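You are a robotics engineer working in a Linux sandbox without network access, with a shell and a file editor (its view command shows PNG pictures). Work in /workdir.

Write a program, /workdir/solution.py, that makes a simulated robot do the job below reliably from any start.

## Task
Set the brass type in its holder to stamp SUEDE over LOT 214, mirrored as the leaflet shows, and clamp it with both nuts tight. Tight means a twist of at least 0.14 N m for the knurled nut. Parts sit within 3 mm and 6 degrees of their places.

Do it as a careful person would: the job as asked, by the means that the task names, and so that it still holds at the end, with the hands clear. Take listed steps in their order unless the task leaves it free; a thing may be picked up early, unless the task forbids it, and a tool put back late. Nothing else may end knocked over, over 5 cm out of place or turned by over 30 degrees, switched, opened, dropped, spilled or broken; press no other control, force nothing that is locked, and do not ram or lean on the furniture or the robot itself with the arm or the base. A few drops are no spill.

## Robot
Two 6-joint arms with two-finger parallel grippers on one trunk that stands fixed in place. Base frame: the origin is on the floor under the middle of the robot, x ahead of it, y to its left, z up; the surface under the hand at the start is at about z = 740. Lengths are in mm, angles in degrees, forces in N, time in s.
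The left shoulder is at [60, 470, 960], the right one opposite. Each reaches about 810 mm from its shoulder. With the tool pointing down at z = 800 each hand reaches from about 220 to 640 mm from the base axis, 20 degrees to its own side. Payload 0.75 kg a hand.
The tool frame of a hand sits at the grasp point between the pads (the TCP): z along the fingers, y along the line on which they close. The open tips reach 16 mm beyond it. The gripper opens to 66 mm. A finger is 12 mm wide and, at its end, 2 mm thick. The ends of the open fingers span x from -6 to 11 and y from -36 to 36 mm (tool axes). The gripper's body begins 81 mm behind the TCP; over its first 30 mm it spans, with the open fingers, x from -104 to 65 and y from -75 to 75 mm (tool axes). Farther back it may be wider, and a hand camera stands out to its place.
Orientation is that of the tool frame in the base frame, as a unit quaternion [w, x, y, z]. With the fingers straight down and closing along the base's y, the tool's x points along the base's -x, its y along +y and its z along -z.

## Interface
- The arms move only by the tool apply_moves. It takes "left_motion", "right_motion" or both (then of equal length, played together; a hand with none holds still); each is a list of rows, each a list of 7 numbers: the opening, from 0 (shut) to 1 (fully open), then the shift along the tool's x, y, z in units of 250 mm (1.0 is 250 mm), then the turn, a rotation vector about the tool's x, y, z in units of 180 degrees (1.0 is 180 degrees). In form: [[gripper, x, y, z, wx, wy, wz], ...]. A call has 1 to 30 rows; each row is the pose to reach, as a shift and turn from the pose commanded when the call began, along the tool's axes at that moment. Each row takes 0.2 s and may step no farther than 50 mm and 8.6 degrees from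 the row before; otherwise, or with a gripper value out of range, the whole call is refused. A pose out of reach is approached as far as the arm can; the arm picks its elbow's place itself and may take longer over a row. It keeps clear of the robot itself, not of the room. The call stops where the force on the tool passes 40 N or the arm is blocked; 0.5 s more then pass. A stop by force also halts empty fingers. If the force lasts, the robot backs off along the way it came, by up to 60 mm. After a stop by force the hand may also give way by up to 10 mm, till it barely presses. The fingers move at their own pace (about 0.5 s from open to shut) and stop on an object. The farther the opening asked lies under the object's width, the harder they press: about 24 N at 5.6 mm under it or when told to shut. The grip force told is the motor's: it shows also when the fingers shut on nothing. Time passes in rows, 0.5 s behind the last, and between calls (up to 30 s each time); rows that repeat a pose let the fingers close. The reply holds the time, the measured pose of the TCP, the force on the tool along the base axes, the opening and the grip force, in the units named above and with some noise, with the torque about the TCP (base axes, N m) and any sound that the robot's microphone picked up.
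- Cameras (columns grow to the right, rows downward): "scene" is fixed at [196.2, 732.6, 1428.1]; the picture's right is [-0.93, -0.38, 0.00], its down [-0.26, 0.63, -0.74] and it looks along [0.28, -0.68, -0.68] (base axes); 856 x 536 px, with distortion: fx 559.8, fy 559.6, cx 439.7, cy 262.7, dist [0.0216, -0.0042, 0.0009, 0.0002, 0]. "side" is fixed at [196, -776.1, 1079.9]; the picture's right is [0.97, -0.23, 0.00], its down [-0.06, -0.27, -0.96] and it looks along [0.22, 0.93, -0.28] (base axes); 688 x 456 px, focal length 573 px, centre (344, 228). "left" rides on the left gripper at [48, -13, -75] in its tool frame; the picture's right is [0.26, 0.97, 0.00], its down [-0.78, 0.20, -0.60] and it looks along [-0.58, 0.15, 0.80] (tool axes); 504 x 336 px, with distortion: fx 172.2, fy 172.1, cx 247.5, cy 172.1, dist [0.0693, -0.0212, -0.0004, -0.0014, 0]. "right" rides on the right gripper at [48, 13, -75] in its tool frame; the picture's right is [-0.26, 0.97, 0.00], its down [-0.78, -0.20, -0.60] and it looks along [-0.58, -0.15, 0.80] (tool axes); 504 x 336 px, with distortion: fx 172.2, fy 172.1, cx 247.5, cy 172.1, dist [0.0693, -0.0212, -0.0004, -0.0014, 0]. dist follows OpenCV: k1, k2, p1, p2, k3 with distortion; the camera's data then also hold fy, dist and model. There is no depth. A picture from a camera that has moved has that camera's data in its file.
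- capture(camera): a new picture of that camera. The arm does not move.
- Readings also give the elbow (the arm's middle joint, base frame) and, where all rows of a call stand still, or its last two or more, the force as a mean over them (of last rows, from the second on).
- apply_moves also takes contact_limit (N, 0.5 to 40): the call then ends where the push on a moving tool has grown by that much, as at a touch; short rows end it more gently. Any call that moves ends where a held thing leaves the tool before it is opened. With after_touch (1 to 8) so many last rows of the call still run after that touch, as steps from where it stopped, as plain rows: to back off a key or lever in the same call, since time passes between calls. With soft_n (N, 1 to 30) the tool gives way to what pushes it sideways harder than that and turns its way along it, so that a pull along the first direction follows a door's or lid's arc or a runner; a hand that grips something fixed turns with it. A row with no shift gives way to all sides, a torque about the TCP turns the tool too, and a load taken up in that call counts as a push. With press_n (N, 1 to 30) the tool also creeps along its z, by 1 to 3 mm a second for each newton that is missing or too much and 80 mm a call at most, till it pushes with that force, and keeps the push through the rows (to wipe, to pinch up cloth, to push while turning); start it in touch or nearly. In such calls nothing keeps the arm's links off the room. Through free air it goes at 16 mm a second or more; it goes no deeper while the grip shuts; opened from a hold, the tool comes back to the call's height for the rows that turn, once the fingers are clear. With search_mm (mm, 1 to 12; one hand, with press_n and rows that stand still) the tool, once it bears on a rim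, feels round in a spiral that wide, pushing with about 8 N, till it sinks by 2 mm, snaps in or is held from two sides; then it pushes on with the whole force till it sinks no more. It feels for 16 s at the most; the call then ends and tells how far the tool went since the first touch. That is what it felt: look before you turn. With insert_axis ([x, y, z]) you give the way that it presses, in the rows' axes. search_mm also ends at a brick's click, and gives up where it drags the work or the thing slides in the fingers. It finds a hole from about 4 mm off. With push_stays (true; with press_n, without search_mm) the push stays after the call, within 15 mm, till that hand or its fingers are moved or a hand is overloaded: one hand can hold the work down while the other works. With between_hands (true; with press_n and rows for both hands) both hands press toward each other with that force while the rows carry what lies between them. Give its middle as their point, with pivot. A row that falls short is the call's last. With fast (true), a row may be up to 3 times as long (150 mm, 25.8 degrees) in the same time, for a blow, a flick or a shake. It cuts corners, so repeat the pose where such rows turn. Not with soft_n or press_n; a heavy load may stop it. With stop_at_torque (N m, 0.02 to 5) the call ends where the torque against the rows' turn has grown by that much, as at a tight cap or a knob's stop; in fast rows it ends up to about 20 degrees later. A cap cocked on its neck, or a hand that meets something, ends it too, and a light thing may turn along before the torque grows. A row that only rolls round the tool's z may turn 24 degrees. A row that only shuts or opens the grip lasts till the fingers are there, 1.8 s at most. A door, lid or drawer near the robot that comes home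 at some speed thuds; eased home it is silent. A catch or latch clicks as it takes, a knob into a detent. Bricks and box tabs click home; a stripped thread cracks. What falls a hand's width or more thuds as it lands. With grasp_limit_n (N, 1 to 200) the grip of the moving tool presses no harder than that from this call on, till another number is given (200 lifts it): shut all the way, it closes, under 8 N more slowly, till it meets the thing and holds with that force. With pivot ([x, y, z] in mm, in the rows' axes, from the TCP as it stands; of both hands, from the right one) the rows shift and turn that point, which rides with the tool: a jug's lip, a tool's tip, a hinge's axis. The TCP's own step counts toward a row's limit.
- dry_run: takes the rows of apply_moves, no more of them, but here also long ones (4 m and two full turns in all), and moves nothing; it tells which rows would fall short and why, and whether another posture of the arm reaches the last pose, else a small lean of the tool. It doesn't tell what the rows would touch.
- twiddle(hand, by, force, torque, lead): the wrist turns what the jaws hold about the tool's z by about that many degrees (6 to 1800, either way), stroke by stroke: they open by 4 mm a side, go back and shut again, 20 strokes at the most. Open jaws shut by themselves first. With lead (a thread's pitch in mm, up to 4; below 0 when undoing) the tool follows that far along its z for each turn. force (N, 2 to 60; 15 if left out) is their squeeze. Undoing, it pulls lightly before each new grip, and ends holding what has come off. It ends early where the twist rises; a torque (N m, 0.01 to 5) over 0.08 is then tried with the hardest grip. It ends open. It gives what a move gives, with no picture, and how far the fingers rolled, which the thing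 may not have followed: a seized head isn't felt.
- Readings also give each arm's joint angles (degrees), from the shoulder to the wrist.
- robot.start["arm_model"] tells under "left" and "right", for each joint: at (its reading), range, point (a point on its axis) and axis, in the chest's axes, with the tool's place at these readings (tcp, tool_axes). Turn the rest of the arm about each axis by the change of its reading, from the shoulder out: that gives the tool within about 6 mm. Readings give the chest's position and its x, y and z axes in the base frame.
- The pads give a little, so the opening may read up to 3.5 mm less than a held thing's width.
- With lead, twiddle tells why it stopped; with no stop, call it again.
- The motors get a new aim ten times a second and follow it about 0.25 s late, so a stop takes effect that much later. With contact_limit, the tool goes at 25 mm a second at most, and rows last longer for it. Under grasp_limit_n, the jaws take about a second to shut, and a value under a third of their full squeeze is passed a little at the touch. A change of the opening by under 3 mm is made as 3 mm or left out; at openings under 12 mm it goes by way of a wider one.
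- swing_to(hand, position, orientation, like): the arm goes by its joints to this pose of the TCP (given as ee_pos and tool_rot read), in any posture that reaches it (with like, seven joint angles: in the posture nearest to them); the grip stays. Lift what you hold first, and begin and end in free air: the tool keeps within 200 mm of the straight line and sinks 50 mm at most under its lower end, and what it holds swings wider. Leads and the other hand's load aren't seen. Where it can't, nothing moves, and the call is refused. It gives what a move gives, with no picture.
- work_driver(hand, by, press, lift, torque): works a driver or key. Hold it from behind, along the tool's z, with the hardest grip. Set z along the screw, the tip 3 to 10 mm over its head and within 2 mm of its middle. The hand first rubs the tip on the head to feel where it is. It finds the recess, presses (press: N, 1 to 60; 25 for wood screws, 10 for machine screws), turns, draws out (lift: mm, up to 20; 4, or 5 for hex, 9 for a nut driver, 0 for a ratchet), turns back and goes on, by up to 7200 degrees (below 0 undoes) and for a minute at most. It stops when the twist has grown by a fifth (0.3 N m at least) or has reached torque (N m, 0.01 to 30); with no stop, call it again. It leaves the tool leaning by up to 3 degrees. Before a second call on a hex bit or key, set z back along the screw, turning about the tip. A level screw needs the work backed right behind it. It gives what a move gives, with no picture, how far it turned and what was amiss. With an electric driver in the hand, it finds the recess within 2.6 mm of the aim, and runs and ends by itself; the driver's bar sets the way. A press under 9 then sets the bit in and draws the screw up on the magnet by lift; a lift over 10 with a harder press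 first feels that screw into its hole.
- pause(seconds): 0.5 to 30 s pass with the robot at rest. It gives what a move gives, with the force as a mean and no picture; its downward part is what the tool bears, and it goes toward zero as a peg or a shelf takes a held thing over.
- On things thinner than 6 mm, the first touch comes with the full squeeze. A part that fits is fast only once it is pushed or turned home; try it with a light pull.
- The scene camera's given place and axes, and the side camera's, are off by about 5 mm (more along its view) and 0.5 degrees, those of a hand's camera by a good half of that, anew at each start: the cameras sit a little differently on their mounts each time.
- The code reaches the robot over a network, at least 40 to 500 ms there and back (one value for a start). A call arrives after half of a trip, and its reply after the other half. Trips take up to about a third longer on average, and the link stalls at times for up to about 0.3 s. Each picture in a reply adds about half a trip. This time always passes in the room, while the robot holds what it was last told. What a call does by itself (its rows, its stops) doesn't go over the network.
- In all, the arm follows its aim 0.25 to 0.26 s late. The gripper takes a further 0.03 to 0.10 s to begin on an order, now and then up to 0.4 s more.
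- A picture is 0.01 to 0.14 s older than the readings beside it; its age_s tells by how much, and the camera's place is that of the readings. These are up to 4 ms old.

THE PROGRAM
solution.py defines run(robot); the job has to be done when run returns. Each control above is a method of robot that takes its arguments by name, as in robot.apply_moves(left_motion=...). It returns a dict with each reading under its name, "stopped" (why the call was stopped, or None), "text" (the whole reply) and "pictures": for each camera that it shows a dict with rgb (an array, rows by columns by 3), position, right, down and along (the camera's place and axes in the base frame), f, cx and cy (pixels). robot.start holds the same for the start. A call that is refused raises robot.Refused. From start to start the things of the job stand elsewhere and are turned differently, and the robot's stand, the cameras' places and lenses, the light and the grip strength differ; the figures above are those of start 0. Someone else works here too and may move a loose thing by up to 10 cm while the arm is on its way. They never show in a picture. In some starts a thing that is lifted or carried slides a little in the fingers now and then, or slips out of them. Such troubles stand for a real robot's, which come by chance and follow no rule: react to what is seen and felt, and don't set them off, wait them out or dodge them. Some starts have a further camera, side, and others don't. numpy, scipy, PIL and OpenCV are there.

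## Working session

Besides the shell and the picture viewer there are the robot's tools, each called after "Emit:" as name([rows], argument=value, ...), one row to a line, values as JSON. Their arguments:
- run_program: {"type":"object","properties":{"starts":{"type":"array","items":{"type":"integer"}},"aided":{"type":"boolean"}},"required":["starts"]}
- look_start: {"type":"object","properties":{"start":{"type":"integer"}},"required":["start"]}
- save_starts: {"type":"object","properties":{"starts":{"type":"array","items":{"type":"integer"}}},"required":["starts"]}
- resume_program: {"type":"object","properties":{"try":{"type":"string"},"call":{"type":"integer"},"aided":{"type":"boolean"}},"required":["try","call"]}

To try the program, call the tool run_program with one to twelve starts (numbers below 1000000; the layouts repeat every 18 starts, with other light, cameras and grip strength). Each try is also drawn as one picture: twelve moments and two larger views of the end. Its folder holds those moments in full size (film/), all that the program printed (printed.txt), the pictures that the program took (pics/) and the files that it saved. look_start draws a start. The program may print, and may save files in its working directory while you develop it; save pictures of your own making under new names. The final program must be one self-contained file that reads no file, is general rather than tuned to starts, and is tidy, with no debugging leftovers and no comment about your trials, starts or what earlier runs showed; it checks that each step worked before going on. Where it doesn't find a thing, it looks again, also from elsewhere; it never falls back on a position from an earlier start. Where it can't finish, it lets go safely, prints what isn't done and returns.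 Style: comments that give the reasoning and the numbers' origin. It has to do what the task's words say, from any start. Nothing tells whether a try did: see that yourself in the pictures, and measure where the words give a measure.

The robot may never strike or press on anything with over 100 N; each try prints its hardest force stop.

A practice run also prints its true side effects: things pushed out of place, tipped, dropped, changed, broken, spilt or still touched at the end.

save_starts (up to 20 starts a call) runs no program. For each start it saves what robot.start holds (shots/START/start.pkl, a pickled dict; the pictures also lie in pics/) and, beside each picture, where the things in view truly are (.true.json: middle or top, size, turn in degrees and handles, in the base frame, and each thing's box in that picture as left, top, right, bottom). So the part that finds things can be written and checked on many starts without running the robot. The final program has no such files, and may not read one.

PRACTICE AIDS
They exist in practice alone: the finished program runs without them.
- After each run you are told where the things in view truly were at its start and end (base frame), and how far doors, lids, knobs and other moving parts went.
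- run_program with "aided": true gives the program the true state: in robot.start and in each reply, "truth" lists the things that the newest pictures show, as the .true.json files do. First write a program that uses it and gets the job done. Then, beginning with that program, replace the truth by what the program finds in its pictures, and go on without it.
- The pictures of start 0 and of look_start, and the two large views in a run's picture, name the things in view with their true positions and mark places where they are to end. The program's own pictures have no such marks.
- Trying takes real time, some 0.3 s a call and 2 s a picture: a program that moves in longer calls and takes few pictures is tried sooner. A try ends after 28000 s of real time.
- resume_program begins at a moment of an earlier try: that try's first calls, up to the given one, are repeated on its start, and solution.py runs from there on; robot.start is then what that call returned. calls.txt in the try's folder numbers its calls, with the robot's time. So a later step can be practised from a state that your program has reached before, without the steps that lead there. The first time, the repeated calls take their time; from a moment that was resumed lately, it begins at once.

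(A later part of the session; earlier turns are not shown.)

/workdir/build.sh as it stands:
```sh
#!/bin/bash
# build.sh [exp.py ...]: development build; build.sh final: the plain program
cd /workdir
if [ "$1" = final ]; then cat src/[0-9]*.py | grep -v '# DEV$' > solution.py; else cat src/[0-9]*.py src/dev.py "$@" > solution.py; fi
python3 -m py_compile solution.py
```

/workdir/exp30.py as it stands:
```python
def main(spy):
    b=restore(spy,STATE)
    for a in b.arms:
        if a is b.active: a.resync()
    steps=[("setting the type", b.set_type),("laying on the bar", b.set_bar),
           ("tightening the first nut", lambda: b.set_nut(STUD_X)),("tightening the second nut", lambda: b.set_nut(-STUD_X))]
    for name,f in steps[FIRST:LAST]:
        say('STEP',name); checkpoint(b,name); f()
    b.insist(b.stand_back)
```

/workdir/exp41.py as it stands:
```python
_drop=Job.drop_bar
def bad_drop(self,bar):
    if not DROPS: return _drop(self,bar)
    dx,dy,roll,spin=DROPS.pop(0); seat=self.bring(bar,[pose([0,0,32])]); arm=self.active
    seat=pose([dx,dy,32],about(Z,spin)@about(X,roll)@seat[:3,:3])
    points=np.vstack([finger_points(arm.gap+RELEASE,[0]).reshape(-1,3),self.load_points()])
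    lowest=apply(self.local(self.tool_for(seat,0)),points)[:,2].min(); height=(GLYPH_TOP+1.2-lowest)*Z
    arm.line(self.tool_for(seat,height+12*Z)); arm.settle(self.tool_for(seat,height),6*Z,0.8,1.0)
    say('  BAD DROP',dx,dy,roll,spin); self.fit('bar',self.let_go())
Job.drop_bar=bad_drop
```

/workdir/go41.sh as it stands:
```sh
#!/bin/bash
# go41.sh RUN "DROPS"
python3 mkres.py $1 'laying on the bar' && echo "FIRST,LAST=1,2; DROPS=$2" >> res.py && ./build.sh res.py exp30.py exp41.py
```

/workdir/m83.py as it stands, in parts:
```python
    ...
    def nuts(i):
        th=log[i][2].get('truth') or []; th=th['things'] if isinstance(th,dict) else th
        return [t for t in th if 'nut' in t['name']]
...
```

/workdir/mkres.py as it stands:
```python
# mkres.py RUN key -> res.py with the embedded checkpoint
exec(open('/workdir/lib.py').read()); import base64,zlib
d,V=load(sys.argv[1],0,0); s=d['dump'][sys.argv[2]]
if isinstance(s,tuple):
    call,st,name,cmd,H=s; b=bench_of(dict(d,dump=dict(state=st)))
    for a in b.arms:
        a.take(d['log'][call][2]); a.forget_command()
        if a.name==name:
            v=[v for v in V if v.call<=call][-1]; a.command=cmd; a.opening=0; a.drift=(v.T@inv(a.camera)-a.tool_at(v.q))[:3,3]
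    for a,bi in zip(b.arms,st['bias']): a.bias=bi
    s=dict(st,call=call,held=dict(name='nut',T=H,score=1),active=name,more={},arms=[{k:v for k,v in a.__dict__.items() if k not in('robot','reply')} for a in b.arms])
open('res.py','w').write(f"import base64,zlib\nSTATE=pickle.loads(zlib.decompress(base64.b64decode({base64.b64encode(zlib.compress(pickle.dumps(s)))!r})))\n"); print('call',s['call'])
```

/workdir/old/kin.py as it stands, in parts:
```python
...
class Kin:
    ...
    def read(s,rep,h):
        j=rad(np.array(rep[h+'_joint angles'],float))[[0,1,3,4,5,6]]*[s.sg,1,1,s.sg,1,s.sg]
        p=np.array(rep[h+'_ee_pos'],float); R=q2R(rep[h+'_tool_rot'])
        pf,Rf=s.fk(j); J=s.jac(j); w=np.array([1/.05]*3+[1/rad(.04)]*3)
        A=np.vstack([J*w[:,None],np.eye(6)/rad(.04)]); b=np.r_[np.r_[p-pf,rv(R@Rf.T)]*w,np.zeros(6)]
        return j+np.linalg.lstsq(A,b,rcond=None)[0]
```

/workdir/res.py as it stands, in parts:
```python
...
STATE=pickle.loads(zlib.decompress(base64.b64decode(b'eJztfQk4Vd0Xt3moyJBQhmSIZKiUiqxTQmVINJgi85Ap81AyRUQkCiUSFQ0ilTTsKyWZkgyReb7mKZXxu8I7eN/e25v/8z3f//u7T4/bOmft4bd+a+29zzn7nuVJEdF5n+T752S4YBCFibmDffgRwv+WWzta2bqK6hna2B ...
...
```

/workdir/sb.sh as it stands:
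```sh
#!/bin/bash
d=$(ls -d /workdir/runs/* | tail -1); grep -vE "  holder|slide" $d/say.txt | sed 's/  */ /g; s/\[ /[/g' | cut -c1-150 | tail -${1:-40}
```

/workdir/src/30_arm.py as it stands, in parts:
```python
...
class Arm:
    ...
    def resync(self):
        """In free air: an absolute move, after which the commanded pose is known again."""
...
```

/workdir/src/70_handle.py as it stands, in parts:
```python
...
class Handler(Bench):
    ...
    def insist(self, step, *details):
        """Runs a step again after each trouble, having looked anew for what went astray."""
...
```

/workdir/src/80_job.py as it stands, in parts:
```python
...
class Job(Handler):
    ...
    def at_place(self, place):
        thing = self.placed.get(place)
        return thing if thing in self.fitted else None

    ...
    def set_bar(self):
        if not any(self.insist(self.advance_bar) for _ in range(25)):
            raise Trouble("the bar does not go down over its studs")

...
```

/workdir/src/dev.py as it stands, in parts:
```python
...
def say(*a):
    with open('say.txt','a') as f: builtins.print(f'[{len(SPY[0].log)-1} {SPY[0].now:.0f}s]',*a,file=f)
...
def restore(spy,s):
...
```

Emit:
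resume_program(try="runs/062_start148", call=409, aided=true)

```text
start 148: the program ran to its end; ended at 1203 s after 126 calls; force stops 0; side effects: none; picture: runs/070_start148/film.png
truly, at the start (base frame, mm): type holder middle [407.0, 170.0, 759.0], turned -90.0 degrees; brass type middle [602.0, -190.0, 753.0], turned -39.0 degrees; brass type middle [336.0, 226.0, 753.0], turned -170.0 degrees; brass type middle [527.0, 4.0, 753.0], turned -16.0 degrees; brass type middle [557.0, 503.0, 753.0], turned 151.0 degrees; brass type middle [290.0, 101.0, 753.0], turned 56.0 degrees; brass type middle [326.0, 156.0, 753.0], turned 22.0 degrees; brass type middle [291.0, 314.0, 753.0], turned 85.0 degrees; brass type middle [598.0, -115.0, 753.0], turned -171.0 degrees; spacer block middle [418.0, 302.0, 760.0], turned 172.0 degrees; brass type middle [436.0, 530.0, 753.0], turned -72.0 degrees; brass type middle [478.0, 253.0, 753.0], turned 52.0 degrees; brass type middle [301.0, -110.0, 753.0], turned 136.0 degrees; clamp bar middle [533.0, 173.0, 758.0], turned -89.0 degrees; knurled nut middle [307.0, 440.0, 744.0], turned -79.0 degrees; knurled nut middle [545.0, -48.0, 744.0], turned -25.0 degrees
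truly, at the end (base frame, mm): type holder middle [407.0, 170.0, 759.0], turned -90.0 degrees; brass type middle [430.0, 128.0, 769.0], turned -90.0 degrees; brass type middle [430.0, 149.0, 769.0], turned -90.0 degrees; brass type middle [430.0, 169.0, 769.0], turned -90.0 degrees; brass type middle [430.0, 190.0, 769.0], turned -90.0 degrees; brass type middle [430.0, 211.0, 769.0], turned -90.0 degrees; brass type middle [391.0, 126.0, 769.0], turned -90.0 degrees; brass type middle [390.0, 142.0, 769.0], turned 90.0 degrees; brass type middle [391.0, 159.0, 769.0], turned -90.0 degrees; spacer block middle [390.0, 172.0, 766.0], turned -90.0 degrees; brass type middle [391.0, 184.0, 769.0], turned -90.0 degrees; brass type middle [391.0, 198.0, 769.0], turned 90.0 degrees; brass type middle [391.0, 212.0, 769.0], turned -90.0 degrees; clamp bar middle [410.0, 170.0, 767.0], turned -90.0 degrees; knurled nut middle [307.0, 440.0, 744.0], turned -79.0 degrees; knurled nut middle [545.0, -48.0, 744.0], turned -25.0 degrees
```

```bash
cd /workdir && ./sb.sh 40; grep -o "swing_to" runs/070_start148/calls.txt | wc -l
```

```text
[55 1040s] spot nut [526.71 -68.58] ('nut', array([526.87, -68.34, 744.48]), 0, np.float64(0.65))
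[62 1057s] spot nut [290.71 421.42] ('nut', array([289.52, 420.46, 744.49]), 0, np.float64(0.68))
[62 1057s] spot nut [662.71 -216.58] False
[62 1057s] spot nut [436.71 67.42] False
[62 1057s] spot nut [366.71 259.42] False
[62 1057s] spot nut [416.71 263.42] False
[62 1057s] spot nut [468.71 547.42] False
[62 1057s] spot nut [490.71 249.42] False
[62 1057s] spot nut [496.71 53.42] False
[62 1057s] STEP bar
[70 1074s] bar [81.79 5.61 19.23 -82.21 5.61 18.93] 0.31 edge 0.66 roll 0 true[-0.29 0.19 7.74] yaw -0 tilt 0/90
[73 1085s] confirm bar [0.33 -0.42 0. ] 0.69 True true[0.04 -0.23 7.74] yaw -0 tilt 0/90
[76 1092s] grasp bar left lean 0 width 5.0 gap 4.6 final True [-0.57 1.56 -1.05]
[77 1092s] load bar [-0. -0.06 0.04] [2.81 -1.58 0.29] 0.78 gap 4.6 true[0.37 0.51 7.95] yaw -0 tilt 3/92
[81 1102s] load bar [-0. -0.3 -0.01] [5.74 2.22 -0.17] 0.46 gap 4.6 true[-1.09 3.04 8.2 ] yaw 0 tilt 33/115
[100 1142s] bar [-292.41 264.57 -21.64 -291.31 100.57 -21.44] 0.6 edge 0.23 roll 1 true[-0.14 -0.12 0.06] yaw 0 tilt 1/180
[102 1147s] confirm bar [0.12 0.08 -0. ] 0.51 True true[-0.03 -0.04 0.06] yaw 0 tilt 1/180
[105 1155s] grasp bar left lean 8 width 20.6 gap 20.8 final True [0.98 -0.39 0.65]
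[106 1155s] load bar [0. 0.01 0.22] [-0.9 -0.01 0.1 ] 0.56 gap 20.8 true[-0.41 0.02 -0.8 ] yaw 0 tilt 1/180
[109 1164s] load bar [-0. -0.36 -0.65] [0.16 0.34 -0.04] 0.72 gap 20.8 true[-0.29 0.68 0.73] yaw 0 tilt 1/179
[111 1167s] load bar [-0. -0.17 -0.36] [0.1 0.19 -0.01] 0.68 gap 20.8 true[-0.01 0.7 0.26] yaw 0 tilt 0/179
[112 1172s] drop from [-0.15 -0.07 21.27] line -1
[122 1190s] bar [82.54 -0.08 2.79 -81.46 -0.58 2.68] 0.55 edge 0.32 roll -1 true[-0.18 -0.57 -0.67] yaw 0 tilt 1/180
[122 1190s] STEP nut
[126 1203s] END cpu 15 MB 289
7
```

```bash
cd /workdir; ./go41.sh 058_start58 '[(4.5,0,0,0)]'
```

```text
call 345
```

Emit:
resume_program(try="runs/058_start58", call=345, aided=true)

```text
start 58: the program ran to its end; ended at 866 s after 54 calls; force stops 0; side effects: none; picture: runs/071_start58/film.png
truly, at the start (base frame, mm): type holder middle [407.0, 170.0, 759.0], turned -90.0 degrees; brass type middle [601.0, -190.0, 753.0], turned -39.0 degrees; brass type middle [336.0, 225.0, 753.0], turned -170.0 degrees; brass type middle [527.0, 4.0, 753.0], turned -16.0 degrees; brass type middle [557.0, 503.0, 753.0], turned 151.0 degrees; brass type middle [290.0, 101.0, 753.0], turned 56.0 degrees; brass type middle [326.0, 156.0, 753.0], turned 22.0 degrees; brass type middle [291.0, 314.0, 753.0], turned 85.0 degrees; brass type middle [598.0, -115.0, 753.0], turned -171.0 degrees; spacer block middle [418.0, 302.0, 760.0], turned 172.0 degrees; brass type middle [436.0, 530.0, 753.0], turned -72.0 degrees; brass type middle [478.0, 253.0, 753.0], turned 52.0 degrees; brass type middle [301.0, -110.0, 753.0], turned 136.0 degrees; clamp bar middle [533.0, 173.0, 758.0], turned -89.0 degrees; knurled nut middle [308.0, 440.0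, 744.0], turned -79.0 degrees; knurled nut middle [545.0, -49.0, 744.0], turned -25.0 degrees
truly, at the end (base frame, mm): type holder middle [407.0, 170.0, 759.0], turned -90.0 degrees; brass type middle [430.0, 128.0, 769.0], turned -90.0 degrees; brass type middle [430.0, 149.0, 769.0], turned -90.0 degrees; brass type middle [430.0, 211.0, 769.0], turned -90.0 degrees; brass type middle [430.0, 190.0, 769.0], turned -90.0 degrees; brass type middle [430.0, 169.0, 769.0], turned -90.0 degrees; brass type middle [391.0, 126.0, 769.0], turned -90.0 degrees; brass type middle [391.0, 142.0, 769.0], turned 90.0 degrees; brass type middle [390.0, 159.0, 769.0], turned -90.0 degrees; spacer block middle [390.0, 172.0, 766.0], turned -90.0 degrees; brass type middle [391.0, 184.0, 769.0], turned -90.0 degrees; brass type middle [391.0, 198.0, 769.0], turned -90.0 degrees; brass type middle [390.0, 212.0, 769.0], turned -90.0 degrees; clamp bar middle [410.0, 170.0, 767.0], turned -90.0 degrees; knurled nut middle [308.0, 440.0, 744.0], turned -79.0 degrees; knurled nut middle [542.0, -102.0, 744.0], turned -17.0 degrees
```

```bash
cd /workdir && ./sb.sh 40
```

```text
[1 756s] STEP laying on the bar
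[9 774s] bar [-85.28 120.76 -5.41 78.68 124.25 -5.21] 0.57 edge 0.28 roll -2 true[-0.39 -0.06 0.01] yaw 0 tilt 2/0
[12 783s] confirm bar [0.22 -0.03 0.01] 0.49 True true[-0.18 -0.09 0.02] yaw 0 tilt 2/0
[16 792s] grasp bar left lean 11 width 21.15528060038614 gap 20.7 final True [0.33 -0.29 0.05]
[17 792s] load bar [-0. -0.11 -0.01] [0.08 0.05 0.13] 0.5 gap 20.7 true[-0.05 -0.84 -0.5 ] yaw 0 tilt 1/0
[21 798s] load bar [-0. 0.07 -0.39] [-0.37 0.31 0.12] 0.74 gap 20.7 true[-0.02 -1.16 -0.05] yaw -0 tilt 0/2
[23 802s] BAD DROP 4.5 0 0 0
[33 820s] bar [85.8 0.29 16.7 -78.2 0.69 16.65] 0.69 edge 0.31 roll -1 true[-0.41 -0.15 -0.84] yaw -0 tilt 2/0
[36 830s] confirm bar [-0.07 -0.13 -0. ] 0.68 True true[-0.48 -0.28 -0.84] yaw -0 tilt 2/0
[39 837s] grasp bar left lean 2 width 20.6 gap 20.7 final True [0.42 0.44 -0.42]
[41 841s] guided [-0.17 0.01 -11.46] 12
[51 860s] bar [81.49 -0.21 2.9 -82.51 -0.36 2.9 ] 0.54 edge 0.23 roll 1 true[-0.24 0.12 -0.61] yaw -0 tilt 1/0
[54 866s] END cpu 5 MB 140
```

```bash
cd /workdir && ./go41.sh 058_start58 '[(2,11,0,0),(5,-4,0,0),(0,0,0,8)]' && cat >> exp43.py <<'E'
def main(spy):
    b=restore(spy,STATE)
    for a in b.arms:
        if a is b.active: a.resync()
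    while DROPS:
        say('STEP bar'); b.set_bar()
        if not DROPS: break
        # take it off again by its end
        bar=b.at_place('bar'); break
    b.insist(b.stand_back)
E
rm exp43.py; ./go41.sh 058_start58 '[(2,11,0,0)]'
```

```text
call 345
call 345
```

Emit:
resume_program(try="runs/058_start58", call=345, aided=true)

```text
start 58: the program ran to its end; ended at 864 s after 52 calls; force stops 0; side effects: none; picture: runs/072_start58/film.png
truly, at the start (base frame, mm): type holder middle [407.0, 170.0, 759.0], turned -90.0 degrees; brass type middle [601.0, -190.0, 753.0], turned -39.0 degrees; brass type middle [336.0, 225.0, 753.0], turned -170.0 degrees; brass type middle [527.0, 4.0, 753.0], turned -16.0 degrees; brass type middle [557.0, 503.0, 753.0], turned 151.0 degrees; brass type middle [290.0, 101.0, 753.0], turned 56.0 degrees; brass type middle [326.0, 156.0, 753.0], turned 22.0 degrees; brass type middle [291.0, 314.0, 753.0], turned 85.0 degrees; brass type middle [598.0, -115.0, 753.0], turned -171.0 degrees; spacer block middle [418.0, 302.0, 760.0], turned 172.0 degrees; brass type middle [436.0, 530.0, 753.0], turned -72.0 degrees; brass type middle [478.0, 253.0, 753.0], turned 52.0 degrees; brass type middle [301.0, -110.0, 753.0], turned 136.0 degrees; clamp bar middle [533.0, 173.0, 758.0], turned -89.0 degrees; knurled nut middle [308.0, 440.0, 744.0], turned -79.0 degrees; knurled nut middle [545.0, -49.0, 744.0], turned -25.0 degrees
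truly, at the end (base frame, mm): type holder middle [407.0, 170.0, 759.0], turned -90.0 degrees; brass type middle [430.0, 128.0, 769.0], turned -90.0 degrees; brass type middle [430.0, 149.0, 769.0], turned -90.0 degrees; brass type middle [430.0, 211.0, 769.0], turned -90.0 degrees; brass type middle [430.0, 190.0, 769.0], turned -90.0 degrees; brass type middle [430.0, 169.0, 769.0], turned -90.0 degrees; brass type middle [391.0, 126.0, 769.0], turned -90.0 degrees; brass type middle [391.0, 142.0, 769.0], turned 90.0 degrees; brass type middle [390.0, 159.0, 769.0], turned -90.0 degrees; spacer block middle [390.0, 172.0, 766.0], turned -90.0 degrees; brass type middle [391.0, 184.0, 769.0], turned -90.0 degrees; brass type middle [391.0, 198.0, 769.0], turned -90.0 degrees; brass type middle [391.0, 212.0, 769.0], turned -90.0 degrees; clamp bar middle [410.0, 170.0, 767.0], turned -90.0 degrees; knurled nut middle [308.0, 440.0, 744.0], turned -79.0 degrees; knurled nut middle [542.0, -102.0, 744.0], turned -17.0 degrees
```

```bash
cd /workdir && ./sb.sh 40 | tail -n +7
```

```text
[21 799s] BAD DROP 2 11 0 0
[31 816s] bar [82.75 9.27 20.02 -81.23 6.82 19.2 ] 0.63 edge 0.3 roll 15 true[0.14 -0.05 -0.9 ] yaw -0 tilt 15/16
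[34 827s] confirm bar [-0.32 0.09 0.01] 0.7 True true[-0.18 0.05 -0.89] yaw -0 tilt 16/16
[37 834s] grasp bar left lean 16 width 20.6 gap 20.7 final True [-0.7 0.19 0.52]
[39 839s] guided [0.23 0. -12.49] 12
[49 856s] bar [82.69 -0.27 3.21 -81.31 -0.24 2.81] 0.52 edge 0.24 roll -1 true[-0.22 -0.98 -0.51] yaw 0 tilt 1/0
[52 864s] END cpu 5 MB 141
```

```bash
cd /workdir && ./go41.sh 058_start58 '[(10,5,0,14)]'
```

```text
call 345
```

Emit:
resume_program(try="runs/058_start58", call=345, aided=true)

```text
start 58: the program ran to its end; ended at 917 s after 78 calls; force stops 0; side effects: none; picture: runs/073_start58/film.png
truly, at the start (base frame, mm): type holder middle [407.0, 170.0, 759.0], turned -90.0 degrees; brass type middle [601.0, -190.0, 753.0], turned -39.0 degrees; brass type middle [336.0, 225.0, 753.0], turned -170.0 degrees; brass type middle [527.0, 4.0, 753.0], turned -16.0 degrees; brass type middle [557.0, 503.0, 753.0], turned 151.0 degrees; brass type middle [290.0, 101.0, 753.0], turned 56.0 degrees; brass type middle [326.0, 156.0, 753.0], turned 22.0 degrees; brass type middle [291.0, 314.0, 753.0], turned 85.0 degrees; brass type middle [598.0, -115.0, 753.0], turned -171.0 degrees; spacer block middle [418.0, 302.0, 760.0], turned 172.0 degrees; brass type middle [436.0, 530.0, 753.0], turned -72.0 degrees; brass type middle [478.0, 253.0, 753.0], turned 52.0 degrees; brass type middle [301.0, -110.0, 753.0], turned 136.0 degrees; clamp bar middle [533.0, 173.0, 758.0], turned -89.0 degrees; knurled nut middle [308.0, 440.0, 744.0], turned -79.0 degrees; knurled nut middle [545.0, -49.0, 744.0], turned -25.0 degrees
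truly, at the end (base frame, mm): type holder middle [407.0, 170.0, 759.0], turned -90.0 degrees; brass type middle [430.0, 128.0, 769.0], turned -90.0 degrees; brass type middle [430.0, 149.0, 769.0], turned -90.0 degrees; brass type middle [430.0, 211.0, 769.0], turned -90.0 degrees; brass type middle [430.0, 190.0, 769.0], turned -90.0 degrees; brass type middle [430.0, 169.0, 769.0], turned -90.0 degrees; brass type middle [391.0, 126.0, 769.0], turned -90.0 degrees; brass type middle [391.0, 142.0, 769.0], turned 90.0 degrees; brass type middle [390.0, 159.0, 769.0], turned -90.0 degrees; spacer block middle [390.0, 172.0, 766.0], turned -90.0 degrees; brass type middle [391.0, 184.0, 769.0], turned -90.0 degrees; brass type middle [391.0, 198.0, 769.0], turned -90.0 degrees; brass type middle [391.0, 212.0, 769.0], turned -90.0 degrees; clamp bar middle [411.0, 169.0, 767.0], turned 90.0 degrees; knurled nut middle [308.0, 440.0, 744.0], turned -79.0 degrees; knurled nut middle [542.0, -102.0, 744.0], turned -17.0 degrees
```

```bash
cd /workdir && ./sb.sh 40 | tail -n +7
```

```text
[25 807s] BAD DROP 10 5 0 14
[35 825s] bar [90.15 -1.46 17.35 -73.83 -1.59 19.99] 0.17 edge 0.34 roll 0 true[-5.44 1.49 -1.84] yaw -13 tilt 1/0
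[35 825s] TROUBLE the bar is not where it was expected
[52 863s] bar [-70.25 -14.07 20.84 89.8 21.7 19.84] 0.6 edge 0.37 roll -1 true[-0.09 -0.13 -0.18] yaw -0 tilt 1/0
[54 866s] confirm bar [0.25 -0.89 0. ] 0.63 True true[0.15 -1.02 -0.18] yaw -0 tilt 1/0
[57 874s] grasp bar left lean 1 width 20.6 gap 20.7 final True [-0.15 -0.03 0.66]
[58 874s] load bar [0. -0.01 -0.11] [-1.16 0.6 0.45] 0.68 gap 20.7 true[-0.33 -0.95 -0.63] yaw -0 tilt 1/0
[62 883s] load bar [-0. -0.17 -0.37] [-0.18 0.36 -0.23] 0.69 gap 20.7 true[-0.75 0.09 0.68] yaw 0 tilt 1/1
[64 886s] load bar [0. -0.11 -0.21] [-0.24 0.07 -0.09] 0.67 gap 20.7 true[-0.69 0.21 0.75] yaw -0 tilt 0/1
[65 891s] drop from [-0.03 -0.28 21.67] line -2
[75 910s] bar [82.67 0.81 2.93 -81.33 0.42 3.01] 0.58 edge 0.3 roll 0 true[-0.26 0.1 -0.56] yaw 0 tilt 0/0
[78 917s] END cpu 8 MB 171
```

```bash
cd /workdir; cat build.sh; ./build.sh final && wc solution.py && grep -nE "DEV|say\(|truth|checkpoint|traceback|open\(|pickle|run 0|start [0-9]" solution.py; awk 'length>120' solution.py | wc -l; head -30 solution.py; cat > lint.py <<'E'
import ast,builtins,re,symtable
src=open('solution.py').read(); t=ast.parse(src)
top=symtable.symtable(src,'s','exec'); G={s.get_name() for s in top.get_symbols() if s.is_assigned() or s.is_imported() or s.is_namespace()}
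def walk(tb):
    for s in tb.get_symbols():
        if s.is_global() and s.is_referenced() and s.get_name() not in G and not hasattr(builtins,s.get_name()): print('UNDEFINED',tb.get_name(),s.get_name())
    for c in tb.get_children(): walk(c)
walk(top)
for g in sorted(G):
    if len(re.findall(r'\b'+g+r'\b',src))<2 and g!='run': print('UNUSED',g)
for f in ast.walk(t):
    if isinstance(f,ast.FunctionDef):
        if len(re.findall(r'\b'+f.name+r'\b',src))<2 and not f.name.startswith('__') and f.name!='run': print('UNUSED def',f.name)
        st={n.id for n in ast.walk(f) if isinstance(n,ast.Name) and isinstance(n.ctx,ast.Store)}|{a.arg for a in f.args.args}; ld={n.id for n in ast.walk(f) if isinstance(n,ast.Name) and isinstance(n.ctx,ast.Load)}
        if st-ld-{'_','self'}: print('unused local',f.name,st-ld-{'_','self'})
attrs={n.attr for n in ast.walk(t) if isinstance(n,ast.Attribute) and isinstance(n.ctx,ast.Store)}-{n.attr for n in ast.walk(t) if isinstance(n,ast.Attribute) and isinstance(n.ctx,ast.Load)}
print('attrs',attrs)
E
python3 lint.py; cat src/40_shapes.py src/45_fit.py
```

```text
#!/bin/bash
# build.sh [exp.py ...]: development build; build.sh final: the plain program
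cd /workdir
if [ "$1" = final ]; then cat src/[0-9]*.py | grep -v '# DEV$' > solution.py; else cat src/[0-9]*.py src/dev.py "$@" > solution.py; fi
python3 -m py_compile solution.py
  2525  16870 128635 solution.py
399:    The readings differ from the truth by joint offsets, wrist sag, the camera's seat and the
0
import contextlib
import copy
import functools
import itertools
from typing import NamedTuple

import cv2
import numpy as np
from scipy import ndimage
from scipy.spatial import ConvexHull
from scipy.spatial.transform import Rotation

rad, deg, norm = np.radians, np.degrees, np.linalg.norm
X, Y, Z = np.eye(3)
DOWN = np.diag([-1.0, 1.0, -1.0])   # fingers down, closing along y
MAT_Z = 740.0                       # the mat's top defines the height of all that is measured


class Trouble(Exception):
    """A step did not work out; the caller looks again and tries another way."""


class Lost(Trouble):
    """A thing is not where it was thought to be."""

    def __init__(self, thing, why="is not where it was expected"):
        super().__init__(f"the {thing.name} {why}")
        self.thing = thing


attrs set()


# ---------------------------------------------------------------- shapes

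def outline_marks(outline, z, spacing):
    """Points along a closed outline at height z, each with the outline's direction there."""
    corners = np.c_[outline, np.full(len(outline), z)]
    return np.vstack([line_marks(a, b, spacing) for a, b in zip(corners, np.roll(corners, -1, 0))])


def line_marks(a, b, spacing):
    a, b = np.asarray(a, float), np.asarray(b, float)
    count = max(round(norm(b - a) / spacing), 1)
    return np.c_[a + np.outer((np.arange(count) + 0.5) / count, b - a), [unit(b - a)] * count]


def rectangle(x0, x1, y0, y1):
    return np.array([[x0, y0], [x1, y0], [x1, y1], [x0, y1]], float)


def circle(diameter, x=0.0, y=0.0, corners=20):
    a = np.arange(corners) * 2 * np.pi / corners
    return np.c_[x + np.cos(a) * diameter / 2, y + np.sin(a) * diameter / 2]


class Prism:
    """A convex outline (anticlockwise) drawn up from z0 to z1."""

    def __init__(self, outline, z0, z1):
        self.outline, self.z0, self.z1 = outline, z0, z1
        self.corners = np.vstack([np.c_[outline, np.full(len(outline), z)] for z in (z0, z1)])
        sides = unit(np.roll(outline, -1, 0) - outline)[:, ::-1] * [1, -1]
        self.normals = np.vstack([np.c_[sides, np.zeros(len(sides))], Z, -Z])
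        self.offsets = (self.corners @ self.normals.T).max(0)

    def edges(self, spacing):
        uprights = self.outline if len(self.outline) == 4 else []
        return np.vstack([outline_marks(self.outline, z, spacing) for z in (self.z0, self.z1)]
                         + [line_marks([*c, self.z0], [*c, self.z1], spacing) for c in uprights])

    def distance(self, points):
        """Beyond the nearest face; negative inside."""
        return (points @ self.normals.T - self.offsets).max(-1)

    def hides(self, points, eye):
        """Whether the lines of sight from the eye to the points pass through the solid."""
        room, rate = self.offsets - 0.15 - points @ self.normals.T, (eye - points) @ self.normals.T
        reach = room / np.where(abs(rate) < 1e-9, 1e-9, rate)
        return np.where(rate < 0, reach, 0).max(1) < np.where(rate >= 0, reach, 1).min(1)


class Shape:
    """Convex parts, and marks (point and direction) on the edges that a picture shows."""

    def __init__(self, parts, marks):
        self.parts, self.marks = parts, np.vstack(marks)
        self.corners = np.vstack([part.corners for part in parts])

    def distance(self, points):
        return np.min([part.distance(points) for part in self.parts], axis=0)

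    def hides(self, points, eye):
        return np.any([part.hides(points, eye) for part in self.parts], axis=0)


def box(x0, x1, y0, y1, z0, z1):
    return Prism(rectangle(x0, x1, y0, y1), z0, z1)


# Each sort's width (mm) and its mirrored glyph, traced from close pictures: outlines in tenths
# of a mm about the middle of the face, holes after a "/". B and 7 are spares, known only so
# that they are not taken for something else.
SORTS = {
    "S": (20, "-13,67 -41,56 -42,26 -19,36 -4,40 12,37 16,30 8,21 -21,6 -39,-8 -47,-25 -48,-37 "
              "-40,-52 -25,-62 0,-68 18,-67 46,-54 46,-22 21,-38 7,-42 -9,-40 -15,-32 -7,-20 "
              "24,-4 40,9 47,23 48,35 41,49 28,59 11,66"),
    "U": (22, "-70,67 -70,-17 -68,-32 -55,-50 -28,-64 0,-67 28,-64 55,-50 68,-32 70,-17 70,67 "
              "38,67 37,-21 28,-34 0,-40 -28,-34 -37,-21 -38,67"),
    "E": (19, "49,67 -49,67 -49,40 15,40 15,13 -47,13 -47,-12 15,-12 15,-41 -50,-41 -50,-67 49,-67"),
    "D": (22, "75,67 3,67 -22,62 -48,50 -64,36 -75,11 -75,-11 -62,-38 -43,-54 -17,-64 10,-67 75,-67"
              "/41,40 -4,39 -26,31 -41,12 -41,-12 -26,-30 -2,-39 41,-41"),
    "L": (15, "51,67 17,67 17,-41 -52,-41 -52,-67 51,-67"),
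    "O": (18, "0,67 -30,62 -54,48 -70,26 -76,0 -70,-26 -54,-48 -30,-62 0,-67 30,-62 54,-48 70,-26 "
              "76,0 70,26 54,48 30,62/0,41 -23,35 -40,20 -46,0 -40,-20 -23,-35 0,-41 23,-35 40,-20 "
              "46,0 40,20 23,35"),
    "T": (16, "-67,67 -67,41 -17,41 -17,-67 17,-67 17,41 67,41 67,67"),
    "2": (15, "50,54 24,66 1,67 -15,63 -34,50 -43,30 -41,11 -31,-10 -6,-41 -53,-41 -53,-67 55,-67 "
              "55,-58 8,-10 -5,7 -8,18 -5,32 8,38 24,36 50,19"),
    "1": (12, "-18,67 -18,-67 18,-67 18,67"),
    "4": (17, "-41,67 -41,0 -57,-2 -57,-27 -41,-28 -41,-67 -6,-67 -6,-28 58,-27 58,-11 -23,67"
              "/-7,14 7,-1 -7,-1"),
    "B": (21, "57,67 -5,67 -22,64 -40,51 -46,35 -38,8 -54,-7 -59,-26 -52,-48 -36,-60 -12,-67 57,-67"
              "/24,-12 -12,-12 -24,-26 -15,-39 24,-41/24,40 -3,40 -12,28 -2,15 24,14"),
    "7": (15, "-54,67 -54,59 17,-67 47,-56 -8,41 54,41 54,67"),
}
GLYPHS = {name: [np.array([p.split(",") for p in loop.split()], float) / 10
                 for loop in outlines.split("/")] for name, (_, outlines) in SORTS.items()}
WIDTH = {"spacer": 9, **{name: width for name, (width, _) in SORTS.items()}}

# All further sizes were measured in pictures located on the grid.
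BODY, FOOT, FOOT_HEIGHT, FACE = 16.0, 22.0, 7.8, 12.7       # FACE: glyph over a type's middle
NUT, NUT_HEIGHT = 22.0, 9.0
BAR_WIDTH, BAR_HEIGHT, STUD_X, STUD_HEIGHT = 20.6, 5.0, 82.0, 14.0
HOLDER_TOP, POCKET_END, POCKET_DEPTH, ROW_Y = MAT_Z + 23.7, 51.7, 8.0, 19.3
BOARD_TOP, BAR_ON_REST = MAT_Z + 10, MAT_Z + 18.3


def piece_shape(width, bottom, top, glyph=()):
    """A body on a wider foot, x along the row. Bevels make it look 0.2 mm smaller all round."""
    x, body, foot, step = width / 2 - 0.2, BODY / 2 - 0.2, FOOT / 2 - 0.2, bottom + FOOT_HEIGHT
    parts = [box(-x, x, -foot, foot, bottom, step), box(-x, x, -body, body, step, top)]
    marks = np.vstack([part.edges(1.8) for part in parts])
    marks = marks[(abs(marks[:, 2] - step) > 0.01) | (abs(marks[:, 1]) > body - 0.01)]
    return Shape(parts, [marks] + [outline_marks(loop, FACE, 0.9) for loop in glyph])


def nut_shape():
    disc = Prism(circle(NUT - 0.4), -NUT_HEIGHT / 2, NUT_HEIGHT / 2)
    return Shape([disc], [disc.edges(1.8)] + [outline_marks(circle(6.2), z, 1) for z in (disc.z0, disc.z1)])


def bar_shape():
    bar = box(-95, 95, -BAR_WIDTH / 2, BAR_WIDTH / 2, -BAR_HEIGHT / 2, BAR_HEIGHT / 2)
    return Shape([bar], [bar.edges(4)] + [outline_marks(circle(7, x), bar.z1, 1) for x in (-STUD_X, STUD_X)])


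def on_edge_shape():
    """The bar standing on a long edge. Fingers go 2.2 mm below a bar's origin; here they may
    go 4 mm down its faces, and 2.7 mm where it stands between the rows of type."""
    bar = box(-95, 95, -BAR_HEIGHT / 2, BAR_HEIGHT / 2, 1.8 - BAR_WIDTH, 1.8)
    holes = np.vstack([outline_marks(circle(7, x), side * BAR_HEIGHT / 2, 1)
                       for x in (-STUD_X, STUD_X) for side in (-1, 1)])[:, [0, 2, 1, 3, 5, 4]]
    holes[:, 2] += (bar.z0 + bar.z1) / 2
    return Shape([bar], [bar.edges(4), holes])


def rest_shape():
    """The bar's wooden rest, about the bar's middle: a base and two cross-pieces."""
    parts = [box(-104, 104, -20, 20, -18.3, -14)] + [box(x - 6, x + 6, -20, 20, -18.3, -2.5) for x in (-55, 55)]
    return Shape(parts, [parts[0].edges(50)])


def holder_shape():
    """Origin on top, between the studs; the red stripe lies toward -y."""
    block = box(-98, 98, -45.7, 39.5, MAT_Z - HOLDER_TOP, 0)
    studs = [Prism(circle(5.6, x, corners=12), 0, STUD_HEIGHT) for x in (-STUD_X, STUD_X)]
    marks = [outline_marks(block.outline, 0, 4), outline_marks(rectangle(-40, 40, -42.7, -35.7), 0.3, 1.5)]
    marks += [outline_marks(rectangle(-POCKET_END, POCKET_END, y - 11.75, y + 11.75), 0, 4)
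              for y in (-ROW_Y, ROW_Y)]
    return Shape([block] + studs, marks + [outline_marks(stud.outline, stud.z1, 2) for stud in studs])


SHAPES = {name: piece_shape(WIDTH[name], -13, 10.6, GLYPHS[name]) for name in SORTS}
SHAPES.update(spacer=piece_shape(9, -10, 9.8), nut=nut_shape(), bar=bar_shape(), rest=rest_shape(),
              holder=holder_shape())
ON_EDGE = on_edge_shape()
BLANKS = {width: piece_shape(width, -13, 10.6) for width in (12, 15, 17, 19, 22)}


class Thing:
    """A shape at a pose. A type whose glyph has not been read yet is named "type"."""

    def __init__(self, name, T, shape=None, score=1.0):
        self.name, self.T, self.shape, self.score = name, T, shape or SHAPES[name], score
        self.kind = "type" if name in SORTS else name

    @property
    def at(self):
        return self.T[:3, 3]

    @property
    def corners(self):
        return apply(self.T, self.shape.corners)

    @property
    def solids(self):
        return [apply(self.T, part.corners) for part in self.shape.parts]

    def moved(self, by):
        return Thing(self.name, by @ self.T, self.shape, self.score)

    def distance(self, points):
        return self.shape.distance(apply(inv(self.T), points))

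    def hides(self, points, eye):
        return self.shape.hides(apply(inv(self.T), points), apply(inv(self.T), eye))

    def beside(self, xy):
        """How far points lie outside its outline from above; negative inside."""
        outline = Prism(cv2.convexHull(np.float32(self.corners[:, :2]))[:, 0].astype(float), 0, 1)
        return (xy @ outline.normals[:-2, :2].T - outline.offsets[:-2]).max(-1)


# ---------------------------------------------------------------- fitting shapes to pictures

def edge_offsets(view, shape, T, reach):
    """For each visible mark: how far the strongest nearby edge lies from it (px), how clear
    that edge is (0 to 1), the mark's place, and its pixel shift per mm of movement."""
    marks = shape.marks[~shape.hides(shape.marks[:, :3], apply(inv(T), view.eye))]
    points = apply(T, marks[:, :3])
    uv = view.pixels(points)
    keep = view.sees(uv)
    points, uv, marks = points[keep], uv[keep], marks[keep]
    if len(points) < 4:
        return np.zeros(0), np.zeros(0), np.zeros((0, 3)), np.zeros((0, 3))
    shifts = (view.pixels(points[:, None] + 0.1 * np.eye(3)) - uv[:, None]) / 0.1
    along = unit(np.einsum("ni,nij->nj", marks[:, 3:] @ T[:3, :3].T, shifts))
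    normal = along[:, ::-1] * [1, -1]
    steps = np.arange(-reach - 1.5, reach + 1.6, 0.5)
    line = uv[:, None] + steps[:, None] * normal[:, None]
    colour = sum(sample(view.tone, line + k * along[:, None]) for k in (-1, 0, 1)) / 3
    contrast = norm(colour[:, 4:] - colour[:, :-4], axis=-1) * view.sees(line[:, 2:-2])
    steps, middle = steps[3:-3], contrast[:, 1:-1]
    peaks = middle * (middle >= contrast[:, :-2]) * (middle >= contrast[:, 2:])
    best = np.argmax(peaks * np.exp(-(steps / reach) ** 2), axis=1)
    rows = np.arange(len(best))
    before, top, after = (contrast[rows, best + k] for k in range(3))
    offset = steps[best] + 0.25 * (before - after) / np.minimum(before - 2 * top + after, -1e-6)
    clarity = peaks[rows, best] ** 2 / (peaks[rows, best] ** 2 + 2.0 ** 2)
    return offset.clip(-reach, reach), clarity, points, np.einsum("nij,nj->ni", shifts, normal)


# How far a pose may be off: mm along three axes, then degrees about them.
FLAT, LOOSE = (4, 4, 0.1, 0.1, 0.1, 12), (4, 4, 3, 12, 12, 12)


def refine(views, shape, T, freedom, reaches=(6, 5, 4, 3, 2, 2), axes=None):
    """Moves a shape onto the edges in the views; returns its pose and how well they match.

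    `freedom` counts in the shape's own axes unless others are given.
    """
    start, R = T, T[:3, :3] if axes is None else axes
    spread = np.maximum(np.r_[freedom[:3], rad(freedom[3:])], 1e-5)
    for reach in reaches:
        offset, clarity, points, gain = map(np.concatenate, zip(
            *(edge_offsets(view, shape, T, reach) for view in views)))
        if len(offset) < 10:
            return start, 0.0
        J = np.c_[gain @ R, np.cross(points - T[:3, 3], gain) @ R]
        moved = np.r_[(T - start)[:3, 3] @ R, turn_of(T[:3, :3] @ start[:3, :3].T) @ R]
        step = np.zeros(6)
        for _ in range(3):
            w = clarity / (1 + ((offset - J @ step) / (0.4 * reach)) ** 2) ** 2
            step = np.linalg.solve((J.T * w) @ J + np.diag(spread ** -2),
                                   J.T @ (w * offset) - moved / spread ** 2)
        T = pose(T[:3, 3] + R @ step[:3], turn(R @ step[3:]) @ T[:3, :3])
    return T, np.mean(clarity * np.exp(-(offset - J @ step) ** 2 / 1.5))
```

```bash
cd /workdir && python3 - <<'E'
s=open('src/10_util.py').read()
doc='''"""Sets SUEDE over LOT 214 in the type holder, lays on the clamp bar and tightens both nuts.

The arms' readings are degrees off, and the pockets leave about a millimetre. So all is measured
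with the hand cameras against the grid of the cutting mat, which also calibrates the arms as they
go. Things are found by colour and fitted as models to the edges in close pictures; type is read
by its glyph. Each step is checked by picture or by touch, and after a miss or a slip the thing is
looked for and the step is done anew. Lengths are in mm.
"""
'''
open('src/10_util.py','w').write(doc+s)
E
./build.sh final && cp solution.py old/final_c.py && cp -r src old/src_ctx15c && python3 lint.py
```

```text
attrs set()
```

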